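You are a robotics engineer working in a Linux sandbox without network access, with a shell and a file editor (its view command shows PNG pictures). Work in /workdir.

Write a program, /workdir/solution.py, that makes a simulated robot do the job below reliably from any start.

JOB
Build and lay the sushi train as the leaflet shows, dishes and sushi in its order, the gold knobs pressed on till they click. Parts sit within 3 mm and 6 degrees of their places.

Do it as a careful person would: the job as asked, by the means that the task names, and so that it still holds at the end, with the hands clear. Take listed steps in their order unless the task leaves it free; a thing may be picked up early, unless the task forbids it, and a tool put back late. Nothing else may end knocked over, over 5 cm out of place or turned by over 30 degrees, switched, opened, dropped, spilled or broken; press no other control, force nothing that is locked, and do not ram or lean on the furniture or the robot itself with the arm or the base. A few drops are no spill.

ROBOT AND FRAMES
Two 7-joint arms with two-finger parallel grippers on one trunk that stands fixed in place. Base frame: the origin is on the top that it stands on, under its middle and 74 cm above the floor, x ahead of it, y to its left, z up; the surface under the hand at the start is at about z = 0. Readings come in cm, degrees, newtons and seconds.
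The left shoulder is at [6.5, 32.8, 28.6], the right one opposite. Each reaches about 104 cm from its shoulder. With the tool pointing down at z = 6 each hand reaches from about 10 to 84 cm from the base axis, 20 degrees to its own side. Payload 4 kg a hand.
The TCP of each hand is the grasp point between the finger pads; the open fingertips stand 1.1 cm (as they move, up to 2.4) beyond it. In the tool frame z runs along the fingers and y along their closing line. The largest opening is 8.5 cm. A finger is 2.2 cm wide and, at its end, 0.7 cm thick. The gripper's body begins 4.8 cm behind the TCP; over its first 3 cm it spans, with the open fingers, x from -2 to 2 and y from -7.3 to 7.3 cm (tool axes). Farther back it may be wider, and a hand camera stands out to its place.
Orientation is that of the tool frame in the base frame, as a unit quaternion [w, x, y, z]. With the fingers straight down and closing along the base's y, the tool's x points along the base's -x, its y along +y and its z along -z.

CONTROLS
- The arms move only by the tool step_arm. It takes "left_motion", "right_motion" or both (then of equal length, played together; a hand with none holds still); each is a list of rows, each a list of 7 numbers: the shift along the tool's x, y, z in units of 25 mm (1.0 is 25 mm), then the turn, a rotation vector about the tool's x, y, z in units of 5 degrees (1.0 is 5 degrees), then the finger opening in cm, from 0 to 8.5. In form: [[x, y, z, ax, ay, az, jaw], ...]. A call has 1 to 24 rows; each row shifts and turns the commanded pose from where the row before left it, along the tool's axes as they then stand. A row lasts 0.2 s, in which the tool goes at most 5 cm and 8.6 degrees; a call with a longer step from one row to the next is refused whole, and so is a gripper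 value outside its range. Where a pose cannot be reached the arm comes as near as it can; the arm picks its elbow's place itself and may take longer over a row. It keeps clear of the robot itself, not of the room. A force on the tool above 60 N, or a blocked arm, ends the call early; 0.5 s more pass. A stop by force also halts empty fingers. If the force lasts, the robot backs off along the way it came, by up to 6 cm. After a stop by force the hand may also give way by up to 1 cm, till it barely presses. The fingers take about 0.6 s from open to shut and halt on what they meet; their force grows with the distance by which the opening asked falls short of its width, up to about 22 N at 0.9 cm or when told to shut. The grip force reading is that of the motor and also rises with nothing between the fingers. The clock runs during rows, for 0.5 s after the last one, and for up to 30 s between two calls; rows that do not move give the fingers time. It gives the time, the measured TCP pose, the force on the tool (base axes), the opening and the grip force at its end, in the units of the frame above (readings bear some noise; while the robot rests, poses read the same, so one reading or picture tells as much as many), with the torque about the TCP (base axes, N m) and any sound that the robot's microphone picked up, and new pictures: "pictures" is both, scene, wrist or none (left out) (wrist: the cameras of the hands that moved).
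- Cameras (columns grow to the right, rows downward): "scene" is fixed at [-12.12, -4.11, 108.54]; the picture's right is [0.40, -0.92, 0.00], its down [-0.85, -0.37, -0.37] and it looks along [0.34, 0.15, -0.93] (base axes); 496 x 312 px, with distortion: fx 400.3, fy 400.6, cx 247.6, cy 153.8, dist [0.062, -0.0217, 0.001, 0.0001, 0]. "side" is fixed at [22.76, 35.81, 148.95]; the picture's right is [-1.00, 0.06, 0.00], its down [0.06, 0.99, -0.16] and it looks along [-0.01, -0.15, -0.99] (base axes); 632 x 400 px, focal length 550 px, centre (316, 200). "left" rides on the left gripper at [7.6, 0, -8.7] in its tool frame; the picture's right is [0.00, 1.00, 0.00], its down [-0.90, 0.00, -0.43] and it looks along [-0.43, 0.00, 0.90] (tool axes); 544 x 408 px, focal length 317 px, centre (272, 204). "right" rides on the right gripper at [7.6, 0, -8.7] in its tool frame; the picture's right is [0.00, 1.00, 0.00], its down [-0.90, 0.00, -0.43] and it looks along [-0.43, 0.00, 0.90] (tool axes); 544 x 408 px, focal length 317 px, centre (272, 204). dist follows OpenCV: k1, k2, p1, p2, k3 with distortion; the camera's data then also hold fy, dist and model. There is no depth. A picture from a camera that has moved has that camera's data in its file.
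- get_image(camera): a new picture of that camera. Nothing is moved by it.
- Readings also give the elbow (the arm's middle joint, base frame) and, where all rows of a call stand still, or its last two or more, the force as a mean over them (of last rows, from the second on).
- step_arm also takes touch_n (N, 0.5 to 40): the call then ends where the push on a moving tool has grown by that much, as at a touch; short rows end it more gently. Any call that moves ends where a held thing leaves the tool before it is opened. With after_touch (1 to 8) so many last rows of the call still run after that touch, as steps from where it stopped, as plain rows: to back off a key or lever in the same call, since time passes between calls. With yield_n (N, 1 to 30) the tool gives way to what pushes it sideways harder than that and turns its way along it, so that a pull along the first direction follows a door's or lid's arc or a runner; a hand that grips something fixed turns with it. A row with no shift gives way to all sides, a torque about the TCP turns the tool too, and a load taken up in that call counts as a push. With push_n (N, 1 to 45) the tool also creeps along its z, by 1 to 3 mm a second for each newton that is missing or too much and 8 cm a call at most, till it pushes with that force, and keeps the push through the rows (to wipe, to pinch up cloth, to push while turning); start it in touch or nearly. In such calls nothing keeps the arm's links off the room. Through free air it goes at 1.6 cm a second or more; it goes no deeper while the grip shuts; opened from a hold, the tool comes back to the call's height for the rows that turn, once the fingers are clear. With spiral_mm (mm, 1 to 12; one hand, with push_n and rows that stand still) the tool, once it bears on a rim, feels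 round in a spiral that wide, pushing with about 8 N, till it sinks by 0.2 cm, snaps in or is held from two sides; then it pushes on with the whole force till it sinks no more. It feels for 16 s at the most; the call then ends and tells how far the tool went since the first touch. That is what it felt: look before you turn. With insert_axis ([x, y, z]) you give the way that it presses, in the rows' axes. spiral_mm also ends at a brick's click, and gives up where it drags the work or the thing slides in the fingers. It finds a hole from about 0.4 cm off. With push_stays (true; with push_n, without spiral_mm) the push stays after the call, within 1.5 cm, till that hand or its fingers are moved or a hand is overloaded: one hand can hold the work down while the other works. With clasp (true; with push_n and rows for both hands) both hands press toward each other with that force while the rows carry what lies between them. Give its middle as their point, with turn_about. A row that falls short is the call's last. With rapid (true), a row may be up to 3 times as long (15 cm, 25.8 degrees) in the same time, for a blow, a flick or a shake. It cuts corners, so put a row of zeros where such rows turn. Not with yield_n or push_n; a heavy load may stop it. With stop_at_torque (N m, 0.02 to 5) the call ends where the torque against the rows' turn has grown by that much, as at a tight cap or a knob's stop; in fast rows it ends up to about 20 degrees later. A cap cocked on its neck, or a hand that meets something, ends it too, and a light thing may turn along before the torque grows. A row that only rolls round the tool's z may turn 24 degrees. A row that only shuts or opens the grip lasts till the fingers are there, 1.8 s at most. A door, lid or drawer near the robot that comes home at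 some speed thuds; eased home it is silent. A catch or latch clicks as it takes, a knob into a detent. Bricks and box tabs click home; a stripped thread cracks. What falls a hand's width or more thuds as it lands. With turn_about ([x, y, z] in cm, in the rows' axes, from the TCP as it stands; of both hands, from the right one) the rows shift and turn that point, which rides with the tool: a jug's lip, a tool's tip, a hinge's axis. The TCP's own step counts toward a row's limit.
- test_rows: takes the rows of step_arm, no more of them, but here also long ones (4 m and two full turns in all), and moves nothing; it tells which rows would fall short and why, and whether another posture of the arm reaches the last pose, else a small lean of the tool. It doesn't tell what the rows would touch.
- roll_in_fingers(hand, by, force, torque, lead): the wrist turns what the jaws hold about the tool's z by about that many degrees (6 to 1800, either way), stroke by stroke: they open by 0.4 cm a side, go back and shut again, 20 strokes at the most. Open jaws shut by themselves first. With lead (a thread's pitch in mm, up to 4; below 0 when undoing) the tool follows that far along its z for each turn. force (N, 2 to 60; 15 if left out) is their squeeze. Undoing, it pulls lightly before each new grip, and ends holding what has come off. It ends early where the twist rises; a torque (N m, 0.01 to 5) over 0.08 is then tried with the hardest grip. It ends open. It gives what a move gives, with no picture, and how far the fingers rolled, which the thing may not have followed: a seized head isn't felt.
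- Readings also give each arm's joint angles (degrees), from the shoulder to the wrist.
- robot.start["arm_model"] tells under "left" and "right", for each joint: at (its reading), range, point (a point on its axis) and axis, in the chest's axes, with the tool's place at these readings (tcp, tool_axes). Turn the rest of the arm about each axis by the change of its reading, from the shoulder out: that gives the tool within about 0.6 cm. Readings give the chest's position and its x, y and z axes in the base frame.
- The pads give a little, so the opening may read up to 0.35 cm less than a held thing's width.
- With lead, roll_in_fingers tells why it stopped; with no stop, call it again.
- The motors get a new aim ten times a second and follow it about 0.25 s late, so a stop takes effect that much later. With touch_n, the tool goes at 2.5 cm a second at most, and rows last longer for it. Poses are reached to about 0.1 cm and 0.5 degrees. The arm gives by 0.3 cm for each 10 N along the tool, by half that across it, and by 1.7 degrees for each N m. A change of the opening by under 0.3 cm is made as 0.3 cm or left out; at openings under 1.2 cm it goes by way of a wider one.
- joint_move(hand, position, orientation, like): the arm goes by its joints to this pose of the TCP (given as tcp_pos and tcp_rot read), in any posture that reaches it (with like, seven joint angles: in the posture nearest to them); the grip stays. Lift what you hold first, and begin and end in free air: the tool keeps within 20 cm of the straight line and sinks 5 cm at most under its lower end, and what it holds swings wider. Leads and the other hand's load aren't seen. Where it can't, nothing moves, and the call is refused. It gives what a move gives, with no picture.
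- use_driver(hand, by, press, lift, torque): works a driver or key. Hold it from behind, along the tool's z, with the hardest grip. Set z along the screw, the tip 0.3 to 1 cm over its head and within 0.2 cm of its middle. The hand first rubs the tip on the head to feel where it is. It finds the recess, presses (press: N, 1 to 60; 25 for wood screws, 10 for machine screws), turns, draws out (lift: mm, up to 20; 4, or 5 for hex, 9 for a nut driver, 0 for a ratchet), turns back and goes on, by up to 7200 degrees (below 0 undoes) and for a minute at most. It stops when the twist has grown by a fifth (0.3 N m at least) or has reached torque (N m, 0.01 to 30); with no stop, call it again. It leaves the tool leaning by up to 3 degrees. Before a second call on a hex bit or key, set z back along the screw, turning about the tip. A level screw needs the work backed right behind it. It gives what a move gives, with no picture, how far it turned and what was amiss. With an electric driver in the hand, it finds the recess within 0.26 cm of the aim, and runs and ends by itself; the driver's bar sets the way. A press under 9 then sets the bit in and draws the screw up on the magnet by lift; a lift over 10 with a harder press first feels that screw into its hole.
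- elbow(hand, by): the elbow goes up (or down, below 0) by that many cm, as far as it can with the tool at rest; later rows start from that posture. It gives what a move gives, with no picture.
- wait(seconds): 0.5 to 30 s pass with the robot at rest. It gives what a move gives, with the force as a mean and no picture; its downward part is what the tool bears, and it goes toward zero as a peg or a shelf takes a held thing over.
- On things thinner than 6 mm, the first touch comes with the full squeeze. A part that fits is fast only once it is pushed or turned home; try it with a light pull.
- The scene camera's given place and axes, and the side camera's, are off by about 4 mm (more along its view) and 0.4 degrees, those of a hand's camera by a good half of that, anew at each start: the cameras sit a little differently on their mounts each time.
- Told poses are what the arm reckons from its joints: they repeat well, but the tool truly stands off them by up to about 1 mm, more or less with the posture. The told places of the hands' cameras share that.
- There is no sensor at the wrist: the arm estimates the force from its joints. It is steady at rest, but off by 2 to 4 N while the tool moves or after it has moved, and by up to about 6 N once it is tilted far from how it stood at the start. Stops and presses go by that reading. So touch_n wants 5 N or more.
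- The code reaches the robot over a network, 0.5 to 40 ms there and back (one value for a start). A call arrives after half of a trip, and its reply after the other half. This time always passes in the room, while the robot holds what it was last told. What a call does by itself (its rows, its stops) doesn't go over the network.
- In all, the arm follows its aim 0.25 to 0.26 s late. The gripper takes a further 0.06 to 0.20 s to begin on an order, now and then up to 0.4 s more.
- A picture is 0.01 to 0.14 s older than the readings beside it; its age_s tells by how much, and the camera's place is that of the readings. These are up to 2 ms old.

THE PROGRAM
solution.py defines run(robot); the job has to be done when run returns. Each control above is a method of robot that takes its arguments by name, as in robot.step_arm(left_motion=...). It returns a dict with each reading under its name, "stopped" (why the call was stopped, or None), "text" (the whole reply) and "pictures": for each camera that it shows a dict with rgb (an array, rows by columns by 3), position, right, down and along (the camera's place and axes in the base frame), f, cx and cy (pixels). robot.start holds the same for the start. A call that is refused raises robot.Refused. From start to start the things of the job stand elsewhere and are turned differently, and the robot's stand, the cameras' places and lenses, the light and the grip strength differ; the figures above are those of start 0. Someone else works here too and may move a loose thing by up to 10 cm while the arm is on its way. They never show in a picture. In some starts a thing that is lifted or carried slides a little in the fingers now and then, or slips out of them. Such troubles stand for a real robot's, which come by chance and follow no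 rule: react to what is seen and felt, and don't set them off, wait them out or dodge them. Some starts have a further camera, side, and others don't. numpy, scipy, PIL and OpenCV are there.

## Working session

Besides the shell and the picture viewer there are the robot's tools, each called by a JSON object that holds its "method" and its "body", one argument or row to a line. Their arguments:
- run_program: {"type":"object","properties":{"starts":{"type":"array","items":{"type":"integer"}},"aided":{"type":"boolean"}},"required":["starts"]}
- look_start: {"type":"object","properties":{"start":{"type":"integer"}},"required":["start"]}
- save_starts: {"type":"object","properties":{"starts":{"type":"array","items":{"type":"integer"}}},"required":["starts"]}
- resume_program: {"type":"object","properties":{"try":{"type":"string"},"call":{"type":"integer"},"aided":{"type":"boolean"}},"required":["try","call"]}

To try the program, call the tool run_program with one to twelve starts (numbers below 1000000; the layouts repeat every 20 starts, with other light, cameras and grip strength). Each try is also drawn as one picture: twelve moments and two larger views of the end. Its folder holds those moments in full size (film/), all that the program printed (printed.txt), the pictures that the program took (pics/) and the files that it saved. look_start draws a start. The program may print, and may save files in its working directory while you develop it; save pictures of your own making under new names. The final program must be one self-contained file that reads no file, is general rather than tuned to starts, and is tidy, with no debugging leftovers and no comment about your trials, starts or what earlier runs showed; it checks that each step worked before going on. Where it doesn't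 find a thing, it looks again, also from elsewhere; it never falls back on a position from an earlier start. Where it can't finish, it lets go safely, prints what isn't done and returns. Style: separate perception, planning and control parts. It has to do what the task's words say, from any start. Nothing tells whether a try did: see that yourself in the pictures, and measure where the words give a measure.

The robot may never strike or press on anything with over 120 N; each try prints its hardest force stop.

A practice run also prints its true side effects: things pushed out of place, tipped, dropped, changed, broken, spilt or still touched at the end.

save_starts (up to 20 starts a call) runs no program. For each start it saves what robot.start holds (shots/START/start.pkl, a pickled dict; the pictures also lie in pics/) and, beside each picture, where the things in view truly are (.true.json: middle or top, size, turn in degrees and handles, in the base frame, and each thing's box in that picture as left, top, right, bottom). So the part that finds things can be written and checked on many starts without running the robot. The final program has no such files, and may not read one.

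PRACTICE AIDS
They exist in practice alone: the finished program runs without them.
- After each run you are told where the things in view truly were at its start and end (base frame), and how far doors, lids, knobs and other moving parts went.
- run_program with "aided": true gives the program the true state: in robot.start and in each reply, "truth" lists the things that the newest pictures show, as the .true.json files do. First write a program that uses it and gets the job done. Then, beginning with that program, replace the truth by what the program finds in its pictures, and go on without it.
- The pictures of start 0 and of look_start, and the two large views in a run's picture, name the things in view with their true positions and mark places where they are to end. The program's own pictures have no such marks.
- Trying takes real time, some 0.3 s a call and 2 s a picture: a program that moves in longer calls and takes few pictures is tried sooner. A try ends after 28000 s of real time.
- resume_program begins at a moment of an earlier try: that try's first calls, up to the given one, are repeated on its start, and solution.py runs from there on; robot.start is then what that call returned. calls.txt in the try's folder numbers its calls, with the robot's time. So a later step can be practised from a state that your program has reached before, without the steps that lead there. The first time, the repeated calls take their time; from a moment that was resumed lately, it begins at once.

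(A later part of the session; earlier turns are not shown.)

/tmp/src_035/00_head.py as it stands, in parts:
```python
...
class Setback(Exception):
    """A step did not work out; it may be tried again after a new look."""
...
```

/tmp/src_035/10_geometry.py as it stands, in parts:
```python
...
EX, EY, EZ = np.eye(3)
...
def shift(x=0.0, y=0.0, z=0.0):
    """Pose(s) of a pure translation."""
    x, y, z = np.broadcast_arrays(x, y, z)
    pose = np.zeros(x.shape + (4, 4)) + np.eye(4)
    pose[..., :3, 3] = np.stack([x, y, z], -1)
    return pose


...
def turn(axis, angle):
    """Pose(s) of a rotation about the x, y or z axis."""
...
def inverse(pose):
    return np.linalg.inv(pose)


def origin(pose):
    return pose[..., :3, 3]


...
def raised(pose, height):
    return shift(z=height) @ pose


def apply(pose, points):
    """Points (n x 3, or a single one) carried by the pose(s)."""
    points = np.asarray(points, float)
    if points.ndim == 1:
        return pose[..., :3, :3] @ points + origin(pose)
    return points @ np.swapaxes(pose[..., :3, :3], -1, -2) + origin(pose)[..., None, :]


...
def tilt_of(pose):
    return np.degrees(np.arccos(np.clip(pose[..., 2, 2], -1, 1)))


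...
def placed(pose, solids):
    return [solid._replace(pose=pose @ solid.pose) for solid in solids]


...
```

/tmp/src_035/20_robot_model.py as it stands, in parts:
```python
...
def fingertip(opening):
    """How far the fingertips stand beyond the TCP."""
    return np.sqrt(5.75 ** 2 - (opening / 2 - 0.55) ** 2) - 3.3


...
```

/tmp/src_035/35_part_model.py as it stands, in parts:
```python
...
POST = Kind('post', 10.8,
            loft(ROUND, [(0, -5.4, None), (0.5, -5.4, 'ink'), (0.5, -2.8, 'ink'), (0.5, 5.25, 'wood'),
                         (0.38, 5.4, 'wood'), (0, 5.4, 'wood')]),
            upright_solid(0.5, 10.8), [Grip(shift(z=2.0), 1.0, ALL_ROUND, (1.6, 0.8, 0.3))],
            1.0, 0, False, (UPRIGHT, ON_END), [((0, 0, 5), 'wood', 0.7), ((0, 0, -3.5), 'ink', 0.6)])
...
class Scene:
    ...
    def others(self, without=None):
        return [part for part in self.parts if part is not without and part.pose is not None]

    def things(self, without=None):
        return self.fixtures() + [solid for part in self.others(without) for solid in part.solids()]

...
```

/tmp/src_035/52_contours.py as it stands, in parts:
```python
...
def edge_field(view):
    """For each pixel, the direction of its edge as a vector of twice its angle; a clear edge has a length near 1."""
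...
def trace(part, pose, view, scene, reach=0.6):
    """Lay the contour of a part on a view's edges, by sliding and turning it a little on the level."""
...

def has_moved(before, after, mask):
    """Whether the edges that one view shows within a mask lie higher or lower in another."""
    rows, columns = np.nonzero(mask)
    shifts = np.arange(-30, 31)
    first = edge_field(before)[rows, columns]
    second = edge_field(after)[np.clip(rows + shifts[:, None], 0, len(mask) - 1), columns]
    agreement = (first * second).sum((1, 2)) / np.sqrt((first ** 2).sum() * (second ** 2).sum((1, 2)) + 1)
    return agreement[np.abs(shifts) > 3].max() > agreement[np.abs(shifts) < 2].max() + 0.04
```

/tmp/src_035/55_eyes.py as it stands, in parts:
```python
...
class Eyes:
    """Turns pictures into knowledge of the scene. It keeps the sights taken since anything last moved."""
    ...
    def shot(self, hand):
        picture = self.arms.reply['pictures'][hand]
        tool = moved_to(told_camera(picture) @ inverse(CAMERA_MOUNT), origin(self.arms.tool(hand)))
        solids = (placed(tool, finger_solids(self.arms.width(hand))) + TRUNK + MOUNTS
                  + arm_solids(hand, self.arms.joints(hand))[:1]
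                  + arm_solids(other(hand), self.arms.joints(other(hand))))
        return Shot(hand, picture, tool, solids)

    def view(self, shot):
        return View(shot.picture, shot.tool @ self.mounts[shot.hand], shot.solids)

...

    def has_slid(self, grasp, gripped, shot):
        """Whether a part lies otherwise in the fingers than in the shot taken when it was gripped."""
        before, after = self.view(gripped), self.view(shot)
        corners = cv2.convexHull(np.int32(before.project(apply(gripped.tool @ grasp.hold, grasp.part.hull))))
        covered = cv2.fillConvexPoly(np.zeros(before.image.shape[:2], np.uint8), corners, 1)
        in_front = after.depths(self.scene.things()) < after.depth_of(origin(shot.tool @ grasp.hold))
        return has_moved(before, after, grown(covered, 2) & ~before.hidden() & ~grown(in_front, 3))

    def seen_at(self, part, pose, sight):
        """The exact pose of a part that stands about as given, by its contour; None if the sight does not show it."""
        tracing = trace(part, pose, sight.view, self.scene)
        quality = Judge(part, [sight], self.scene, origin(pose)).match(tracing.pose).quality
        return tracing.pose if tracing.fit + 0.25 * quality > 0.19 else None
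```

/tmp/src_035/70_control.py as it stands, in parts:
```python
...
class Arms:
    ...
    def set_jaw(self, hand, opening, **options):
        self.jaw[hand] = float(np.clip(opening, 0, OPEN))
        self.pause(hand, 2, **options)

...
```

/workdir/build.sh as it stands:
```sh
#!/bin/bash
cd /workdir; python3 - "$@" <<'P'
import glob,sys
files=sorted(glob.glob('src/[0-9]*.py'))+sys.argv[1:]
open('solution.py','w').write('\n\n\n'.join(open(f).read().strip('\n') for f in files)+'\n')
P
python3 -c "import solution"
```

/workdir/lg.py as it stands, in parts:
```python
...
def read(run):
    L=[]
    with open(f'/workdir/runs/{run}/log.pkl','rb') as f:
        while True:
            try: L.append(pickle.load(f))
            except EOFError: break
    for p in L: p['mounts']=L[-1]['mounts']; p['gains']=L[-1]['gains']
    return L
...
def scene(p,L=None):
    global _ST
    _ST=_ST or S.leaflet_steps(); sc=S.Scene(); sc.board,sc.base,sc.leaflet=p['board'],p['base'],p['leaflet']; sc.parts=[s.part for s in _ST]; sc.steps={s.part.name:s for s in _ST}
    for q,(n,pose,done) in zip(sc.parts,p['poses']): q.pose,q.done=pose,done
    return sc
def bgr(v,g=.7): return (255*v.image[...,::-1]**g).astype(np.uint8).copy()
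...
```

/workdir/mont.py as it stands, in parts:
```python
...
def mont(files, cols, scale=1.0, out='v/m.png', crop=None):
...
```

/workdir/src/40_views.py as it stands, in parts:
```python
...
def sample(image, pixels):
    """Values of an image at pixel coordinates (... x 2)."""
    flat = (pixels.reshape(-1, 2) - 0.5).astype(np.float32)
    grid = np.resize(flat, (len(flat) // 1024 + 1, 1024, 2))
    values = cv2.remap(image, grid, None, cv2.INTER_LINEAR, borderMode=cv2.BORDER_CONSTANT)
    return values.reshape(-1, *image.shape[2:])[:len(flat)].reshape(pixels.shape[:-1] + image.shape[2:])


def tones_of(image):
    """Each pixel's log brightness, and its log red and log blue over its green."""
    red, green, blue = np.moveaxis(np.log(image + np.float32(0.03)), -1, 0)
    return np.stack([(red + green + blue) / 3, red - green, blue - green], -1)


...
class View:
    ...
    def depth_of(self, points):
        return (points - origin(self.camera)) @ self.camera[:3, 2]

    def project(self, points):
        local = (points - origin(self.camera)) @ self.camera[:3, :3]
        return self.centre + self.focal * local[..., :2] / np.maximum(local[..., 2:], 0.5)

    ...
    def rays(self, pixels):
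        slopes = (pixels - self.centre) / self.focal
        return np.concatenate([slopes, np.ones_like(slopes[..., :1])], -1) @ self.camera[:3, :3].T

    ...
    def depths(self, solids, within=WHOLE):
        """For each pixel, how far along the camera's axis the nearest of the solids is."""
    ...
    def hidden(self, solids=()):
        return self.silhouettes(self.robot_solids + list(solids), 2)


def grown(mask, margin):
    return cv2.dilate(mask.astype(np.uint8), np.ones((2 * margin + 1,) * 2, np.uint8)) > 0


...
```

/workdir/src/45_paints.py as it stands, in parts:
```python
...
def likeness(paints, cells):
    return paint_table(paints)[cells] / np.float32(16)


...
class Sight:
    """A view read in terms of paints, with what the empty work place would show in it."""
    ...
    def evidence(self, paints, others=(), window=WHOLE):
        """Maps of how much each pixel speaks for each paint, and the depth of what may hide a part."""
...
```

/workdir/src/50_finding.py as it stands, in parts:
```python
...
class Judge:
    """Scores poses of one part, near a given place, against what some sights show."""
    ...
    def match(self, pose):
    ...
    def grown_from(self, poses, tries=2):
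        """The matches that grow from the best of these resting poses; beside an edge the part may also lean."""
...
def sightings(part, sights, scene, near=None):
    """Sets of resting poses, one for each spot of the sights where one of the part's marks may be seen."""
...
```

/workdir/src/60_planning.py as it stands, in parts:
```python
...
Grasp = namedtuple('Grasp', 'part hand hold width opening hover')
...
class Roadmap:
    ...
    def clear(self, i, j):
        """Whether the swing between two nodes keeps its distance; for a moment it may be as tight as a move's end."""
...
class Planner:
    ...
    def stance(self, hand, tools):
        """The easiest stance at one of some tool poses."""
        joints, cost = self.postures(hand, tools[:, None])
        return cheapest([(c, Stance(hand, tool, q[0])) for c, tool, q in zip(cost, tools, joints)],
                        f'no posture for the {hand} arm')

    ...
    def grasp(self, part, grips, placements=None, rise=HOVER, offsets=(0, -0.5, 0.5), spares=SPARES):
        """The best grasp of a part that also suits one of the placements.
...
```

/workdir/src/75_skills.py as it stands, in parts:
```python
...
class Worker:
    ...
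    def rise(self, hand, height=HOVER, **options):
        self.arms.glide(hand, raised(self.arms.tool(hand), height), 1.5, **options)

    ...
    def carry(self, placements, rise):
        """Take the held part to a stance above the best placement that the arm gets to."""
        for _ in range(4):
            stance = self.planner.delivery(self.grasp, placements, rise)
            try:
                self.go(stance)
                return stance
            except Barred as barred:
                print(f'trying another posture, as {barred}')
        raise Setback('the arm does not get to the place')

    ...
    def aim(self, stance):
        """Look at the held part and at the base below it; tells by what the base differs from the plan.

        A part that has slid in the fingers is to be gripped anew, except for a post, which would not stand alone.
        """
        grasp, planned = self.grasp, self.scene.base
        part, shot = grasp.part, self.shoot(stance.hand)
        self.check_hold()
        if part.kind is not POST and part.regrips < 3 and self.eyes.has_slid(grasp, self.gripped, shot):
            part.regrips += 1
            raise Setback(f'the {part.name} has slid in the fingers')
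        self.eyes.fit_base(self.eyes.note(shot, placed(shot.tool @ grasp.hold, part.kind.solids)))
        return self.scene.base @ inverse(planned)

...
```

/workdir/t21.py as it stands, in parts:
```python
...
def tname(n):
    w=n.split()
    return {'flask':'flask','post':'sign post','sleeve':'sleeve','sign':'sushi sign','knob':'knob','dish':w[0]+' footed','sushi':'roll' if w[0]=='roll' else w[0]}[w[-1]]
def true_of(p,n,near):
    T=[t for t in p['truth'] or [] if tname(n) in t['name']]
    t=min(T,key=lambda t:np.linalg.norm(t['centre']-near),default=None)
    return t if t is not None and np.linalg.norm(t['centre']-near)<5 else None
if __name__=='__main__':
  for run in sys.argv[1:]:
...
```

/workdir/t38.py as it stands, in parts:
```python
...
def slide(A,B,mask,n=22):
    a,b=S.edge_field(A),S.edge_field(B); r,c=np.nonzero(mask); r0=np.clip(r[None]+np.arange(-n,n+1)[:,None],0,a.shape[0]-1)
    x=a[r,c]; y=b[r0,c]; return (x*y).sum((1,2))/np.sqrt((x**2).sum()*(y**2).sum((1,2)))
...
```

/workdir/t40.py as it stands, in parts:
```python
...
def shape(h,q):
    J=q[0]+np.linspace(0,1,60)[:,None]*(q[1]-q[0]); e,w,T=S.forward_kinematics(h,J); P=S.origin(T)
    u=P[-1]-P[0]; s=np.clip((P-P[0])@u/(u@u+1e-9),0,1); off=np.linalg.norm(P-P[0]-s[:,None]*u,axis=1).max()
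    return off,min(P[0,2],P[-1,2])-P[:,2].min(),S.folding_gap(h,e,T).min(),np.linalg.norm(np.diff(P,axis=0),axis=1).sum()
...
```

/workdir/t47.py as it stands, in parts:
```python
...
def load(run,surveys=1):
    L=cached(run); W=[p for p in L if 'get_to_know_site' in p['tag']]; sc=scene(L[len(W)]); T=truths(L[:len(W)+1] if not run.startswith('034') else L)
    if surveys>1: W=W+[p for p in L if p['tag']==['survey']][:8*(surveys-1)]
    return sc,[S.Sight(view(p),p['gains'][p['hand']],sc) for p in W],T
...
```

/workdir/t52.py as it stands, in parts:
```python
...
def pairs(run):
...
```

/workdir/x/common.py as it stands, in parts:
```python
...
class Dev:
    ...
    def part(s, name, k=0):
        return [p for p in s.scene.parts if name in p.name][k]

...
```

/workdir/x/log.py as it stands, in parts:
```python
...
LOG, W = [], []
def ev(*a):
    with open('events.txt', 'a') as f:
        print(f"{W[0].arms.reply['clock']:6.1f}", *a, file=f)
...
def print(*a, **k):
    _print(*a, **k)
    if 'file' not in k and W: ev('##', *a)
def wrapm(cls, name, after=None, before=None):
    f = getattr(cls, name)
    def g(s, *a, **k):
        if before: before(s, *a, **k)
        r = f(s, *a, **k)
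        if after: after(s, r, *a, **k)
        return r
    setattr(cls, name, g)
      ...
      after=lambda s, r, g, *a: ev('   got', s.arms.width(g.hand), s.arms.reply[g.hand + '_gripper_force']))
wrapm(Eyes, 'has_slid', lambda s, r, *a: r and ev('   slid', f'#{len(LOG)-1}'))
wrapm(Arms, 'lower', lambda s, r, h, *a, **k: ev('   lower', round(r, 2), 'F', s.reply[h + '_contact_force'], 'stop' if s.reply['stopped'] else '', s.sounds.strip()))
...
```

View /workdir/v/m.png

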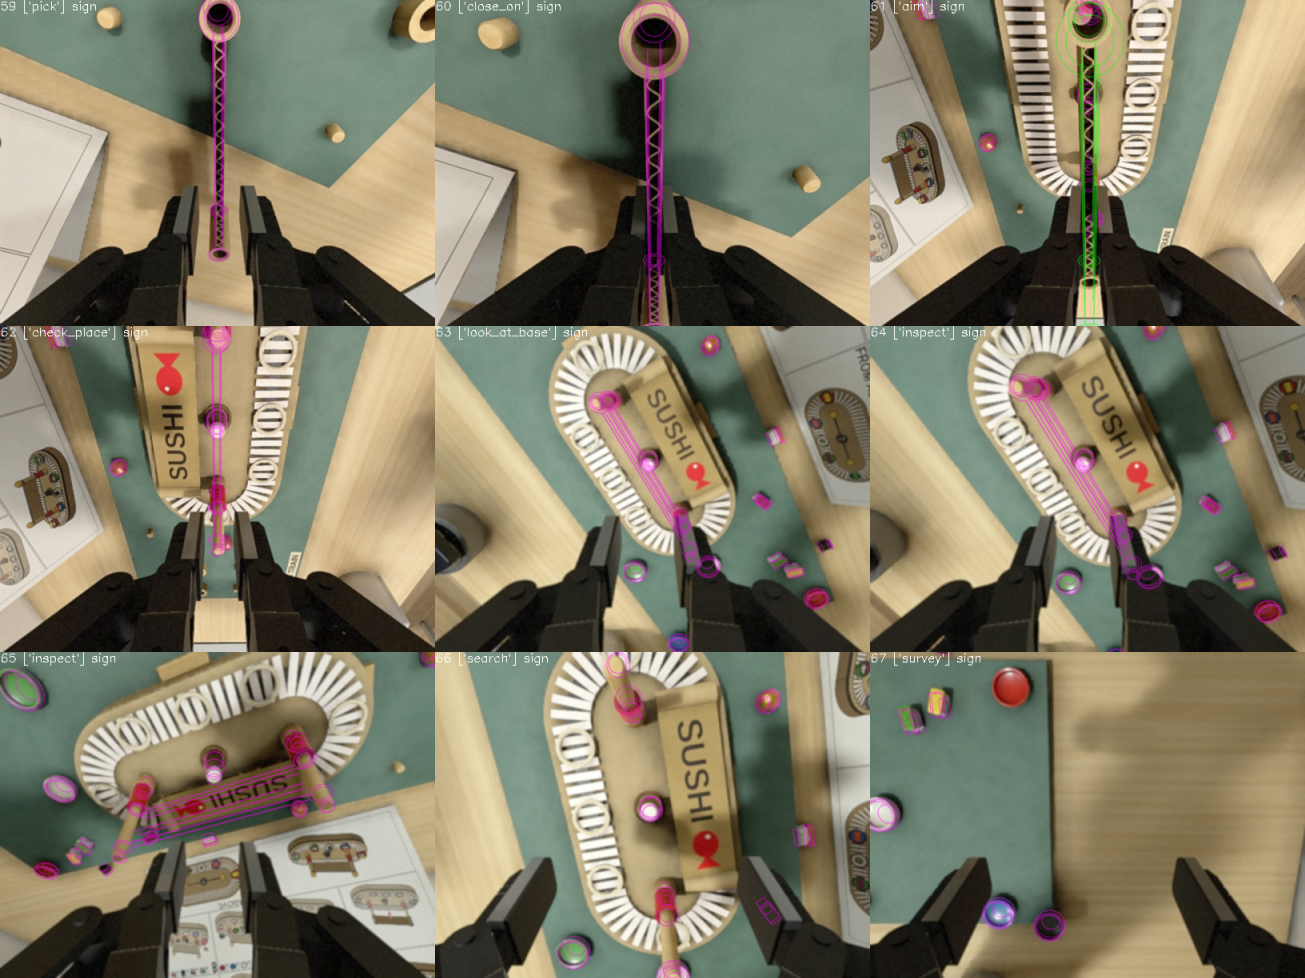

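```bash
cd /workdir; export OMP_NUM_THREADS=1 OPENBLAS_NUM_THREADS=1
cat > t58.py <<'E'
"""Collect (gripped, aim) shot pairs with the true slide."""
from t21 import *
import os
out=[]
for f in sorted(sum((glob.glob(f'runs/{r}_start*/log.pkl') for r in ('030','033','035','036')),[])):
    run=f.split('/')[1]; L=read(run)
    for k,p in enumerate(L):
        if p['tag'][:1]==['aim'] and p['held']:
            g=next((q for q in L[k::-1] if q['tag'][:1] in (['close_on'],['pick'])),None)
            if g is None or g['tag'][0]!='close_on': continue
            ds=[]
            for q in (g,p):
                pose=q['tool']@p['held'][2]; t=true_of(q,p['held'][0],S.origin(pose)); ds.append(None if t is None else (t['centre']-S.origin(pose))@q['tool'][:3,:3])
            out.append((run,k,g,p,None if ds[0] is None or ds[1] is None else ds[1]-ds[0]))
pickle.dump(out,open('/tmp/pairs.pkl','wb')); print(len(out))
for run,k,g,p,d in out:
    if d is not None and np.linalg.norm(d)>.2: print(run,k,p['held'][0],d.round(2),'lean',round(180-S.tilt_of(p['tool'])),p['tool'][2,:3].round(2))
E
python3 t58.py; ls -la /tmp/pairs.pkl; grep -h -B3 "slipped" runs/03[0356]_start*/events.txt | cut -c1-150
```

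```text
685
030_start27 30 right sleeve [-0.13  0.05 -0.23] lean 20 [-0.34 -0.   -0.94]
030_start27 65 white dish [ 0.13 -0.19  0.03] lean 0 [ 0.  0. -1.]
030_start27 99 egg sushi [-0.04 -0.2  -0.2 ] lean 0 [ 0.  0. -1.]
030_start32 67 blue dish [0.2  0.06 0.01] lean 0 [ 0. -0. -1.]
030_start33 103 green dish [ 0.    0.25 -0.06] lean 0 [-0. -0. -1.]
033_start103 118 carrot sushi [ 0.05  0.03 -0.22] lean 0 [-0. -0. -1.]
033_start111 60 sign [-0.1  -0.11  0.49] lean 0 [ 0. -0. -1.]
033_start112 97 white dish [ 0.08 -0.03  0.23] lean 0 [-0.01 -0.   -1.  ]
033_start113 40 left sleeve [-0.01 -0.19  0.08] lean 20 [-0.34 -0.   -0.94]
033_start113 94 green dish [ 0.06 -0.24 -0.03] lean 10 [-0.17  0.   -0.99]
033_start119 75 blue dish [-0.16 -0.13  0.04] lean 10 [-0.18  0.   -0.98]
033_start119 101 egg sushi [-0.12  0.24  0.04] lean 0 [-0. -0. -1.]
033_start119 118 roll sushi [-0.09 -0.19  0.09] lean 0 [-0. -0. -1.]
035_start105 74 white dish [-0.14 -0.   -0.34] lean 0 [-0. -0. -1.]
035_start105 85 green dish [-0.06  0.06  0.2 ] lean 40 [-0.64 -0.   -0.76]
035_start128 44 sign [ 0.05 -0.06  0.31] lean 0 [-0. -0. -1.]
035_start135 14 soy flask [-0.03 -0.12  0.21] lean 0 [ 0. -0. -1.]
035_start136 98 egg sushi [ 0.09 -0.2  -0.  ] lean 0 [ 0.01  0.   -1.  ]
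035_start136 116 beetroot sushi [ 0.03 -0.14 -0.2 ] lean 0 [ 0. -0. -1.]
035_start203 50 right sleeve [-0.18 -0.12 -0.14] lean 20 [-0.34  0.   -0.94]
035_start208 44 sign [-0.04 -0.02  0.49] lean 0 [ 0. -0. -1.]
036_start117 104 egg sushi [-0.03 -0.06 -0.2 ] lean 10 [-0.17  0.   -0.98]
036_start122 14 soy flask [ 0.06 -0.08  0.31] lean 0 [ 0. -0. -1.]
036_start122 47 right sleeve [0.24 0.18 0.12] lean 20 [-0.35  0.   -0.94]
036_start122 131 beetroot sushi [ 0.01 -0.05 -0.24] lean 0 [ 0. -0. -1.]
036_start123 61 sign [ 0.56 -0.19  2.87] lean 10 [-0.17  0.   -0.98]
036_start132 108 carrot sushi [-0.08 -0.   -0.2 ] lean 0 [-0.01 -0.   -1.  ]
036_start133 94 green dish [ 0.17  0.09 -0.03] lean 10 [-0.17 -0.   -0.99]
036_start137 89 green dish [-0.2   0.    0.06] lean 10 [-0.17  0.   -0.98]
036_start137 147 cucumber sushi [-0.14 -0.16 -0.01] lean 0 [-0.  0. -1.]
036_start138 117 egg sushi [-0.04  0.18 -0.12] lean 0 [ 0.  0. -1.]
-rw-r--r-- 1 agent agent 439196359 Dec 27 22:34 /tmp/pairs.pkl
 252.3    got 4.58 18.6
 261.1    ! joint_move stopped (left hand): the held thing left the tool; the commanded pose is now the measured one None
 261.1 ## sign: the left arm did not get there: stopped (left hand): the held thing left the tool; the commanded pose is now the measured one
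 263.4 ## sign: the sign has slipped out of the fingers
--
 138.7 pick right post left [ 2.93 34.64  7.1 ] tilt 0 lean 0 open 1.6 #24
 151.2    got 1.0 20.7
 152.8    ! joint_move stopped (left hand): the held thing left the tool; the commanded pose is now the measured one None
 152.8 ## right post: the right post has slipped out of the fingers
--
 193.1 pick left sleeve left [ 3.39 40.17  1.5 ] tilt 0 lean 20 open 1.6 #30
 205.6    got 1.8 21.5
 207.7    ! joint_move stopped (left hand): the held thing left the tool; the commanded pose is now the measured one None
 209.8 ## left sleeve: the left sleeve has slipped out of the fingers
--
 221.2 pick left sleeve left [ 6.13 32.65  3.2 ] tilt 0 lean 0 open 1.6 #35
 235.2    got 1.8 21.2
 236.5    ! joint_move stopped (left hand): the held thing left the tool; the commanded pose is now the measured one None
 238.6 ## left sleeve: the left sleeve has slipped out of the fingers
--
 349.1    got 4.64 21.1
 381.6 handed over
 384.0    ! joint_move stopped (right hand): the held thing left the tool; the commanded pose is now the measured one None
 384.0 ## sign: the sign has slipped out of the fingers
--
 298.1 inspect sign [10.96 32.42  4.  ] 0 #42
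 298.1 pick sign left [10.96 32.42  4.  ] tilt 0 lean 10 open 1.6 #43
 311.4    ! step_arm stopped in row 5 (left hand): the held thing left the tool; the commanded pose is now the measured one None
 311.4 ## sign: the sign has slipped out of the fingers
```

```bash
cd /workdir; export OMP_NUM_THREADS=1 OPENBLAS_NUM_THREADS=1; ./build.sh; cat > t59.py <<'E'
from t21 import *
import collections
from multiprocessing import Pool
P=pickle.load(open('/tmp/pairs.pkl','rb'))
def one(i):
    run,k,g,p,d=P[i]; sc=scene(p); part=sc.steps[p['held'][0]].part; hold=p['held'][2]; b,a=view(g),view(p)
    if part.kind is S.POST: return None
    corners=cv2.convexHull(np.int32(b.project(S.apply(g['tool']@hold,part.hull)))); cov=cv2.fillConvexPoly(np.zeros(b.image.shape[:2],np.uint8),corners,1)
    infront=a.depths(sc.things())<a.depth_of(S.origin(p['tool']@hold)); mask=S.grown(cov,2)&~b.hidden()&~S.grown(infront,3)
    old=S.has_moved(b,a,mask)
    rows,cols=np.nonzero(mask); fb,fa=S.edge_field(b),S.edge_field(a)
    depth=b.depths(S.placed(g['tool']@hold,part.kind.solids)); depth=cv2.erode(depth,np.ones((7,7)))[rows,cols]; ok=np.isfinite(depth)
    rows,cols,depth=rows[ok],cols[ok],depth[ok]
    pts=S.apply(p['tool']@S.inverse(g['tool']),S.origin(b.camera)+b.rays(np.c_[cols,rows]+.5)*depth[:,None])
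    ds=np.arange(-12,66)*.05; first=fb[rows,cols]
    second=S.sample(fa*~a.hidden()[...,None],a.project(pts-ds[:,None,None]*S.EZ))
    ag=(first*second).sum((1,2))/np.sqrt((first**2).sum()*(second**2).sum((1,2))+1)
    return run,k,part.name,part.kind.name,None if d is None else d.round(2),old,ag
if __name__=='__main__':
    cv2.setNumThreads(0)
    with Pool(2) as Q: R=[r for r in Q.map(one,range(len(P))) if r]
    pickle.dump(R,open('/tmp/ag.pkl','wb'))
E
python3 t59.py; python3 - <<'E'
import pickle,numpy as np,collections
R=pickle.load(open('/tmp/ag.pkl','rb')); ds=np.arange(-12,66)*.05; D=collections.defaultdict(list)
for run,k,n,kind,d,old,ag in R:
    z=ag[np.abs(ds)<.06].max(); far=np.abs(ds)>.13; o=ag[far].max(); at=ds[far][ag[far].argmax()]
    if old or o>z+.0 or (d is not None and abs(d[2])>.25): print(run,k,n,d,'old',old,'z %.2f other %.2f at %.2f'%(z,o,at))
    else: D[kind].append((z,o-z))
for k,v in D.items(): v=np.array(v); print(k,len(v),np.percentile(v[:,0],[0,5,50]).round(2),np.percentile(v[:,1],[50,95,100]).round(2))
E
```

```text
030_start27 26 left sleeve [-0.05 -0.1  -0.12] old False z 0.31 other 0.36 at -0.15
030_start27 30 right sleeve [-0.13  0.05 -0.23] old True z 0.27 other 0.44 at -0.20
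030_start27 99 egg sushi [-0.04 -0.2  -0.2 ] old True z 0.23 other 0.37 at -0.25
033_start103 74 red dish [-0.04 -0.02  0.13] old False z 0.21 other 0.32 at 0.15
033_start103 118 carrot sushi [ 0.05  0.03 -0.22] old True z 0.16 other 0.35 at -0.20
033_start111 60 sign [-0.1  -0.11  0.49] old True z 0.27 other 0.70 at 0.55
033_start111 99 white dish [-0.09 -0.04 -0.1 ] old True z 0.05 other 0.07 at 3.25
033_start112 97 white dish [ 0.08 -0.03  0.23] old False z 0.26 other 0.28 at -0.35
035_start105 74 white dish [-0.14 -0.   -0.34] old True z 0.07 other 0.28 at -0.35
035_start105 85 green dish [-0.06  0.06  0.2 ] old True z 0.03 other 0.32 at 1.40
035_start105 90 green dish [ 0.13 -0.07  0.1 ] old False z 0.22 other 0.23 at 0.15
035_start128 44 sign [ 0.05 -0.06  0.31] old False z 0.56 other 0.81 at 0.25
035_start128 116 cucumber sushi [-0.02  0.   -0.16] old True z 0.14 other 0.32 at -0.20
035_start135 14 soy flask [-0.03 -0.12  0.21] old True z 0.21 other 0.45 at 0.20
035_start135 109 carrot sushi [-0.13 -0.04 -0.1 ] old False z 0.29 other 0.45 at -0.15
035_start136 15 soy flask [-0.01  0.06  0.16] old False z 0.26 other 0.30 at 0.15
035_start136 116 beetroot sushi [ 0.03 -0.14 -0.2 ] old True z 0.19 other 0.44 at -0.25
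035_start203 22 soy flask [0.02 0.02 0.09] old False z 0.37 other 0.52 at 0.15
035_start203 74 red dish [ 0.06 -0.02  0.02] old False z 0.28 other 0.30 at 0.15
035_start208 44 sign [-0.04 -0.02  0.49] old True z 0.37 other 0.79 at 0.45
035_start208 91 black dish [ 0.03 -0.02  0.11] old True z 0.20 other 0.32 at 0.15
036_start117 66 red dish [-0.12 -0.05  0.03] old False z 0.18 other 0.18 at -0.15
036_start117 104 egg sushi [-0.03 -0.06 -0.2 ] old True z 0.25 other 0.45 at -0.20
036_start122 14 soy flask [ 0.06 -0.08  0.31] old True z 0.17 other 0.43 at 0.25
036_start122 101 green dish [-0.09  0.    0.02] old False z 0.37 other 0.38 at -0.15
036_start122 131 beetroot sushi [ 0.01 -0.05 -0.24] old True z 0.20 other 0.40 at -0.20
036_start123 22 soy flask [0.04 0.06 0.1 ] old True z 0.33 other 0.48 at 0.15
036_start123 61 sign [ 0.56 -0.19  2.87] old False z 0.11 other 0.37 at 3.25
036_start124 64 right knob None old False z 0.45 other 0.46 at 0.15
036_start125 56 right knob None old False z 0.52 other 0.55 at 0.15
036_start125 85 green dish [-0.04 -0.02  0.07] old True z 0.15 other 0.35 at 2.45
036_start132 68 red dish [-0.02 -0.06 -0.01] old False z 0.34 other 0.37 at 1.85
036_start132 108 carrot sushi [-0.08 -0.   -0.2 ] old True z 0.05 other 0.51 at -0.25
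036_start138 70 red dish [0.07 0.04 0.02] old False z 0.30 other 0.33 at 0.15
036_start138 92 green dish [-0.07 -0.12  0.07] old False z 0.21 other 0.26 at -0.25
036_start138 112 egg sushi [-0.08  0.01 -0.11] old True z 0.14 other 0.38 at -0.15
036_start138 117 egg sushi [-0.04  0.18 -0.12] old False z 0.25 other 0.33 at -0.15
flask 36 [0.29 0.3  0.45] [-0.19 -0.15 -0.13]
sleeve 75 [0.2  0.34 0.5 ] [-0.2  -0.07 -0.04]
sign 35 [0.47 0.58 0.71] [-0.15 -0.09 -0.04]
knob 70 [0.31 0.36 0.47] [-0.06 -0.01 -0.  ]
dish 180 [0.14 0.24 0.35] [-0.13 -0.03 -0.  ]
nigiri 141 [0.19 0.25 0.42] [-0.16 -0.05 -0.  ]
roll 35 [0.23 0.27 0.39] [-0.18 -0.07 -0.05]
```

```bash
cd /workdir; export OMP_NUM_THREADS=1 OPENBLAS_NUM_THREADS=1; cat > t60.py <<'E'
from t21 import *
L=read('036_start123'); sc=scene(L[66]); part=sc.steps['sign'].part; part.pose=None
SS=[S.Sight(view(p),p['gains'][p['hand']],sc) for p in L[62:67]]
T=[S.shift(38,-3.7,7.0)@S.turn('z',h)@S.turn('x',r) for h in (90,-90) for r in (90,-90)]
I=[]
for s in SS:
    J=S.Judge(part,[s],sc,S.origin(T[0])); m=max(map(J.polished,T),key=S.merit); print('true q %.2f merit %.0f area %.0f claim %.0f'%m[2:],S.origin(m.pose).round(2),'trace %.2f'%S.trace(part,m.pose,s.view,sc).fit)
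    maps,_=s.evidence(['card','black ink card','red'],sc.others(part)); I+=[bgr(s.view),np.uint8((np.dstack(maps)+3)/6*255)]
for sub in (SS[-1:],SS):
    t=time.time()
    for poses in S.sightings(part,sub,sc):
        places=S.origin(poses); c=(places.min(0)+places.max(0))/2
        m=max(S.Judge(part,sub,sc,c,1.5+np.abs(places-c).max()).grown_from(poses),key=S.merit)
        if m.quality>-.1: print('   ',S.origin(m.pose).round(1),round(S.tilt_of(m.pose)),'q %.2f merit %.0f area %.0f claim %.0f'%m[2:],'trace %.2f'%S.trace(part,m.pose,sub[-1].view,sc).fit)
    print(time.time()-t)
mont(I[:4]+I[-2:],2,.8)
E
python3 t60.py
```

```text
true q -0.02 merit -781 area 14673 claim -757 [37.89 -3.76  7.  ] trace 0.52
true q -0.22 merit -2794 area 10927 claim -2451 [38.57 -3.59  7.  ] trace 0.42
true q -0.17 merit -2909 area 14664 claim -2698 [38.27 -3.55  7.  ] trace 0.45
true q 0.14 merit 1160 area 10162 claim 1047 [37.89 -3.65  7.  ] trace 0.33
true q -0.18 merit -4384 area 20556 claim -3960 [37.84 -3.63  7.  ] trace 0.47
    [36.3 -7.7  3.6] 90 q 0.00 merit 0 area 0 claim 0 trace 0.04
    [ 37.1 -11.9   3.6] 90 q 0.00 merit 0 area 0 claim 0 trace 0.11
    [ 31.5 -11.8   3.6] 90 q 0.00 merit 0 area 0 claim 0 trace 0.04
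    [38.8  9.8  2.5] 90 q 0.00 merit 0 area 0 claim 0 trace 0.12
    [ 30.8 -10.7   3.6] 90 q 0.00 merit 0 area 0 claim 0 trace 0.08
    [ 32.7 -12.1   3.6] 90 q 0.00 merit 0 area 0 claim 0 trace 0.06
    [32.5 -8.2  3.6] 90 q 0.00 merit 0 area 0 claim 0 trace 0.07
    [33.1 -8.1  3.6] 90 q 0.00 merit 0 area 0 claim 0 trace 0.08
    [37.1 -9.5  3.6] 90 q 0.00 merit 0 area 0 claim 0 trace 0.04
2.146064519882202
    [ 37.  -10.5   3.6] 90 q 0.00 merit 0 area 0 claim 0 trace 0.12
    [ 35.  -11.5   3.6] 90 q 0.00 merit 0 area 0 claim 0 trace 0.07
    [ 36.5 -11.9   3.6] 90 q 0.00 merit 0 area 0 claim 0 trace 0.11
    [ 35.  -11.2   3.6] 90 q 0.00 merit 0 area 0 claim 0 trace 0.06
    [31.2  0.6  3.6] 90 q 0.00 merit 0 area 0 claim 0 trace 0.04
    [30.4 -1.7  3.6] 90 q 0.00 merit 0 area 0 claim 0 trace 0.05
    [32.4  0.6  3.6] 90 q 0.00 merit 0 area 0 claim 0 trace 0.11
    [ 34.6 -11.4   3.6] 90 q 0.00 merit 0 area 0 claim 0 trace 0.12
    [33.7 -0.1  3.6] 90 q 0.00 merit 0 area 0 claim 0 trace 0.09
    [33.4 -7.7  3.6] 90 q 0.00 merit 0 area 0 claim 0 trace 0.34
4.733520030975342
```

View /workdir/v/m.png

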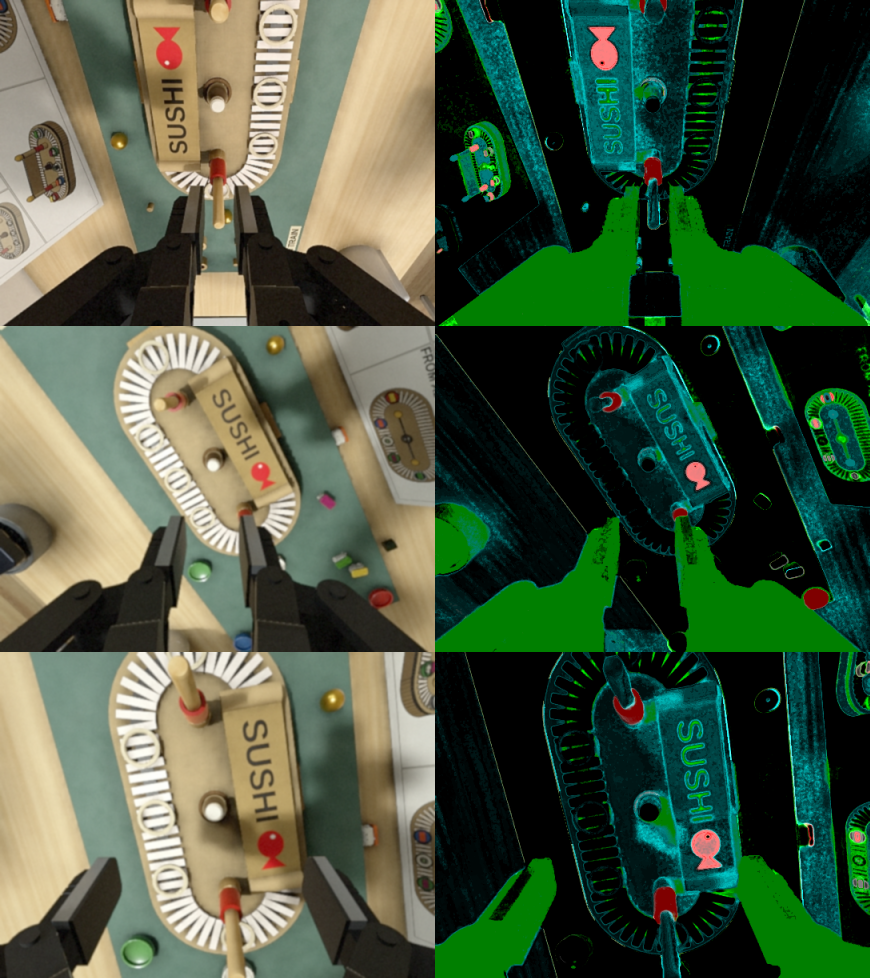

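```bash
cd /workdir; export OMP_NUM_THREADS=1 OPENBLAS_NUM_THREADS=1; for r in 137 133 125; do grep -B3 -A3 "missed" runs/036_start$r/events.txt | cut -c1-130; done; grep -B3 -A4 "no way" runs/036_start13[49]/events.txt | cut -c20-150; python3 - <<'E'
from t21 import *
import re
for r in ('137','133','125'):
    run='036_start'+r; ev=open(f'runs/{run}/events.txt').read().split('\n'); L=read(run)
    for i,l in enumerate(ev):
        if 'missed' in l:
            pk=next(x for x in ev[i::-1] if ' pick ' in x); k=int(pk.split('#')[1]); n=L[k]['step']
            for j in range(k-1,k+4):
                p=L[j]; print(run,j,p['tag'][0],[(t['centre'],t['tilt']) for t in p['truth'] if tname(n) in t['name']],round(p['width'],2))
E
```

```text
 638.9    sits white dish True (array([0.1 , 0.06]), np.float64(0.0)) #79 cpu56
 647.5 inspect green dish [ -9.63 -29.08   2.35] 0 #81
 647.5 pick green dish left [ -9.63 -29.08   2.35] tilt 0 lean 10 open 1.6 #82
 678.1 ## green dish: the fingers missed the green dish
 691.2 ## green dish: the green dish is not where it was seen
 691.2 search ['green dish'] #85
 696.4 inspect green dish [ -6.32 -23.67   2.35] 0 #86
--
 951.0 inspect roll sushi [ 17.08 -27.49   0.86] 90 #118
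 951.0 pick roll sushi right [ 17.08 -27.49   0.86] tilt 90 lean 20 open 1.6 #119
 973.7    soft 1.8349999999999997 1.8
 981.5 ## roll sushi: the fingers missed the roll sushi
 995.0 inspect roll sushi [ 17.   -27.49   0.86] 90 #122
 995.0 pick roll sushi right [ 17.   -27.49   0.86] tilt 90 lean 20 open 1.6 #123
1019.8    soft 1.6300000000000001 1.64
 965.3    sits roll sushi True (array([-0.03, -0.03]), np.float64(0.0)) #119 cpu74
 976.4 inspect beetroot sushi [ 11.26 -10.71   2.5 ] 0 #121
 976.4 pick beetroot sushi right [ 11.26 -10.71   2.5 ] tilt 0 lean 0 open 1.6 #122
 995.9 ## beetroot sushi: the fingers missed the beetroot sushi
 998.9 ## beetroot sushi: the beetroot sushi is not where it was seen
 998.9 search ['beetroot sushi'] #125
1011.6 inspect beetroot sushi [  9.29 -18.49   2.5 ] 0 #127
 542.4    sits blue dish True (array([-0.07, -0.05]), np.float64(0.0)) #69 cpu49
 556.5 inspect white dish [11.37 -4.98  2.35] 0 #71
 556.5 pick white dish left [11.37 -4.98  2.35] tilt 0 lean 0 open 1.6 #72
 575.3 ## white dish: the fingers missed the white dish
 577.6 ## white dish: the white dish is not where it was seen
 577.6 search ['white dish'] #75
 594.5 inspect white dish [ 11.82 -12.8    2.35] 0 #76
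vents.txt- 628.5 inspect green dish [-12.96 -31.55   2.35] 0 #81
vents.txt- 628.5 pick green dish right [-12.96 -31.55   2.35] tilt 0 lean 30 open 1.6 #82
vents.txt- 641.9    got 3.6 22.9
vents.txt: 641.9 ## green dish: no way to set the green dish down
vents.txt- 647.9    lower 0.42 F [-0.2, -0.9, 1.0] stop 
vents.txt- 656.1 inspect green dish [ -4.89 -35.02   2.35] 0 #85
vents.txt- 656.1 pick green dish right [ -4.89 -35.02   2.35] tilt 0 lean 20 open 1.6 #86
vents.txt- 668.0    got 3.55 22.6

vents.txt- 638.2 inspect black dish [-10.26 -30.47   2.35] 0 #87
vents.txt- 638.2 pick black dish right [-10.26 -30.47   2.35] tilt 0 lean 20 open 1.6 #88
vents.txt- 650.8    got 3.56 23.4
vents.txt: 650.8 ## black dish: no way to set the black dish down
vents.txt- 657.3    lower 0.51 F [-0.2, 0.8, -1.3] stop 
vents.txt- 665.6 inspect black dish [ -4.73 -25.02   2.35] 0 #91
vents.txt- 665.6 pick black dish right [ -4.73 -25.02   2.35] tilt 0 lean 10 open 1.6 #92
vents.txt- 677.2    got 3.49 20.6
036_start137 81 inspect [([19.2, -28.2, 2.4], 0)] 4.32
036_start137 82 pick [([19.2, -28.2, 2.4], 0)] 5.17
036_start137 83 close_on [([22.5, -22.8, 2.4], 0)] 2.95
036_start137 84 inspect [([22.5, -22.8, 2.4], 0)] 4.32
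036_start137 85 inspect [([22.5, -22.8, 2.4], 0)] 4.32
036_start137 118 inspect [([45.9, -26.7, 0.9], 90)] 3.01
036_start137 119 pick [([45.9, -26.7, 0.9], 90)] 3.31
036_start137 120 close_on [([45.9, -26.7, 0.9], 90)] 1.8
036_start137 121 inspect [([45.9, -26.7, 0.9], 90)] 3.31
036_start137 122 inspect [([45.9, -26.7, 0.9], 90)] 3.31
036_start133 121 inspect [([45.2, -14.7, 2.5], 0)] 2.4
036_start133 122 pick [([45.2, -14.7, 2.5], 0)] 3.92
036_start133 123 close_on [([43.2, -22.5, 2.5], 0)] 2.0
036_start133 124 inspect [([43.2, -22.5, 2.5], 0)] 3.92
036_start133 125 search [([43.2, -22.5, 2.5], 0)] 8.52
036_start125 71 inspect [([40.2, -9.1, 2.4], 0)] 4.22
036_start125 72 pick [([40.2, -9.1, 2.4], 0)] 5.15
036_start125 73 close_on [([40.6, -17.0, 2.4], 0)] 2.97
036_start125 74 inspect [([40.6, -17.0, 2.4], 0)] 5.15
036_start125 75 inspect [([40.6, -17.0, 2.4], 0)] 4.29
```

```bash
cd /workdir; export OMP_NUM_THREADS=1 OPENBLAS_NUM_THREADS=1
python3 - <<'E'
from ed import sub
sub('52',open('src/52_contours.py').read().split('def has_moved')[1].join(['def has_moved','']),'''def sinking(before, after, points, pixels, deepest):
    """By how much the edges that one view shows at some pixels have sunk in another; 0 unless that is clear.

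    points: where what the pixels show would be for the second view, had it not sunk.
    """
    drops = np.arange(-0.6, deepest, 0.05)
    first = sample(edge_field(before), pixels)
    second = sample(edge_field(after) * ~after.hidden()[..., None], after.project(points - drops[:, None, None] * EZ))
    agreement = (first * second).sum((1, 2)) / np.sqrt((first ** 2).sum() * (second ** 2).sum((1, 2)) + 1)
    best = drops[(agreement - 0.05 * (np.abs(drops) > 0.08)).argmax()]
    return best if abs(best) > 0.18 else 0.0
''')
old=open('src/55_eyes.py').read(); a=old.index('    def has_slid'); b=old.index('    def seen_at')
sub('55',old[a:b],'''    def slide_of(self, grasp, gripped, shot):
        """How far a part has slid down in the fingers since the shot taken when it was gripped."""
        before, after, part, pose = self.view(gripped), self.view(shot), grasp.part, shot.tool @ grasp.hold
        depths = cv2.erode(before.depths(placed(gripped.tool @ grasp.hold, part.kind.solids)), np.ones((5, 5)))
        in_front = after.depths(self.scene.things()) < after.depth_of(origin(pose))
        mask = (depths < 99) & ~before.hidden() & ~grown(in_front, 3)
        pixels = np.argwhere(mask)[:, ::-1] + 0.5
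        points = origin(before.camera) + before.rays(pixels) * depths[mask][:, None]
        held = apply(pose, part.hull)[:, 2].max() - apply(shot.tool, fingertip(grasp.width) * EZ)[2]
        return sinking(before, after, apply(shot.tool @ inverse(gripped.tool), points), pixels, max(held, 0) + 0.4)

''')
sub('75',"""        if part.kind is not POST and part.regrips < 3 and self.eyes.has_slid(grasp, self.gripped, shot):
            part.regrips += 1
            raise Setback(f'the {part.name} has slid in the fingers')
""","""        slide = part.kind is not POST and part.regrips < 3 and self.eyes.slide_of(grasp, self.gripped, shot)
        if slide:
            part.regrips += 1
            if slide > 0.6:
                self.grasp = grasp._replace(hold=inverse(shot.tool) @ raised(shot.tool @ grasp.hold, -slide))
                self.rise(stance.hand, slide)
            raise Setback(f'the {part.name} has slid in the fingers')
""")
sub('70',"for _ in range(4):\n            self.set_jaw(hand, aim + 0.5)","for _ in range(6):\n            self.set_jaw(hand, aim + 0.5)")
sub('/workdir/x/log.py',"wrapm(Eyes, 'has_slid', lambda s, r, *a: r and ev('   slid', f'#{len(LOG)-1}'))","wrapm(Eyes, 'slide_of', lambda s, r, *a: r and ev('   slid', f'#{len(LOG)-1}', round(r, 2)))")
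sub('/workdir/fake.py',"def has_slid","def slide_of")
E
./build.sh; cat > t59.py <<'E'
from t21 import *
from multiprocessing import Pool
P=pickle.load(open('/tmp/pairs.pkl','rb'))
def one(i):
    run,k,g,p,d=P[i]; sc=scene(p); part=sc.steps[p['held'][0]].part; e=S.Eyes(None,sc); e.mounts=p['mounts']
    r=e.slide_of(S.Grasp(part,p['hand'],p['held'][2],p['width'],0,None),shot(g),shot(p))
    return run,k,part.name,None if d is None else d.round(2),r
if __name__=='__main__':
    cv2.setNumThreads(0)
    with Pool(2) as Q:
        for run,k,n,d,r in Q.map(one,range(len(P))):
            if r or (d is not None and abs(d[2])>.22): print(run,k,n,d,round(r,2))
E
python3 t59.py
```

```text
030_start27 30 right sleeve [-0.13  0.05 -0.23] -0.2
030_start27 99 egg sushi [-0.04 -0.2  -0.2 ] -0.25
033_start103 118 carrot sushi [ 0.05  0.03 -0.22] -0.2
033_start111 60 sign [-0.1  -0.11  0.49] 0.55
033_start112 97 white dish [ 0.08 -0.03  0.23] 0.0
035_start105 74 white dish [-0.14 -0.   -0.34] -0.35
035_start105 85 green dish [-0.06  0.06  0.2 ] -0.55
035_start128 44 sign [ 0.05 -0.06  0.31] 0.25
035_start128 116 cucumber sushi [-0.02  0.   -0.16] -0.2
035_start135 14 soy flask [-0.03 -0.12  0.21] 0.2
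035_start136 116 beetroot sushi [ 0.03 -0.14 -0.2 ] -0.25
035_start208 44 sign [-0.04 -0.02  0.49] 0.45
036_start117 104 egg sushi [-0.03 -0.06 -0.2 ] -0.2
036_start122 14 soy flask [ 0.06 -0.08  0.31] 0.25
036_start122 131 beetroot sushi [ 0.01 -0.05 -0.24] -0.2
036_start123 61 sign [ 0.56 -0.19  2.87] 3.3
036_start125 85 green dish [-0.04 -0.02  0.07] -0.6
036_start132 108 carrot sushi [-0.08 -0.   -0.2 ] -0.25
```

```bash
cd /workdir; export OMP_NUM_THREADS=1 OPENBLAS_NUM_THREADS=1; cat > t61.py <<'E'
"""Tones of the sign's card in logged inspections."""
from t21 import *
out=[]
for f in sorted(sum((glob.glob(f'runs/{r}_start*/log.pkl') for r in ('030','033','035','036')),[])):
    run=f.split('/')[1]
    if int(run[9:])%20 not in (4,12,13) and run!='036_start123' and run!='033_start111': continue
    L=read(run)
    for k,p in enumerate(L):
        if p['step']=='sign' and p['tag'][0] in('pick',) or (run=='036_start123' and k in (62,63,66)):
            sc=scene(p); part=sc.steps['sign'].part; pose=part.pose
            if run=='036_start123' and k>60: pose=S.shift(37.9,-3.7,7.0)@S.turn('z',-90)@S.turn('x',90)
            if pose is None or S.tilt_of(pose)<45: continue
            v=view(p); pts=np.array([(x,.25*np.sign(pose[2,1]),z) for x in np.linspace(-6,6,20) for z in (-1.7,1.7)]); px=v.project(S.apply(pose,pts)); ok=S.sample(np.float32(~v.hidden()),px)>.99
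            t=S.tones_of(S.sample(v.image*np.float32(p['gains'][p['hand']]),px[ok])); s=S.Sight(v,p['gains'][p['hand']],sc); c=s.cells[px[ok,1].astype(int),px[ok,0].astype(int)]
            print(run,k,(np.median(t,0)*100).round(),{n:float(np.median(S.likeness(n,c)).round(1)) for n in ('card','wood','table','fixture')},'q %.2f'%S.Judge(part,[s],sc,S.origin(pose)).match(pose).quality)
E
python3 t61.py
```

```text
030_start32 36 [-118.   25.  -67.] {'card': 3.0999999046325684, 'wood': 3.299999952316284, 'table': -1.2000000476837158, 'fixture': 0.10000000149011612} q 0.82
030_start32 41 [-68.  19. -54.] {'card': 3.299999952316284, 'wood': 3.4000000953674316, 'table': 0.10000000149011612, 'fixture': -0.10000000149011612} q 0.70
030_start33 68 [-103.   23.  -63.] {'card': 3.4000000953674316, 'wood': 3.299999952316284, 'table': -0.699999988079071, 'fixture': 0.10000000149011612} q 0.83
033_start104 44 [-59.  23. -56.] {'card': 2.5999999046325684, 'wood': 3.799999952316284, 'table': -0.5, 'fixture': -0.5} q 0.59
033_start112 52 [-109.   25.  -68.] {'card': 3.0999999046325684, 'wood': 3.5, 'table': -1.7000000476837158, 'fixture': 0.20000000298023224} q 0.89
033_start112 59 [-57.  21. -56.] {'card': 2.9000000953674316, 'wood': 3.700000047683716, 'table': -0.800000011920929, 'fixture': -0.5} q 0.79
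033_start113 50 [-98.  25. -64.] {'card': 3.0999999046325684, 'wood': 3.4000000953674316, 'table': -1.399999976158142, 'fixture': -0.10000000149011612} q 0.81
036_start123 62 [-68.  25. -60.] {'card': 2.5, 'wood': 3.299999952316284, 'table': -1.2999999523162842, 'fixture': -0.4000000059604645} q -0.14
036_start123 63 [-58.  27. -59.] {'card': 1.600000023841858, 'wood': 3.0, 'table': -1.7999999523162842, 'fixture': -0.8999999761581421} q -0.34
036_start123 66 [-63.  27. -60.] {'card': 1.600000023841858, 'wood': 3.0, 'table': -1.7999999523162842, 'fixture': -0.800000011920929} q -0.28
036_start124 44 [-108.   23.  -61.] {'card': 3.700000047683716, 'wood': 3.200000047683716, 'table': -0.20000000298023224, 'fixture': 0.20000000298023224} q 0.65
036_start132 42 [-92.  24. -59.] {'card': 3.799999952316284, 'wood': 3.700000047683716, 'table': 0.0, 'fixture': 0.20000000298023224} q 0.84
036_start133 50 [-95.  27. -65.] {'card': 2.799999952316284, 'wood': 3.5999999046325684, 'table': -1.0, 'fixture': 0.0} q 0.77
```

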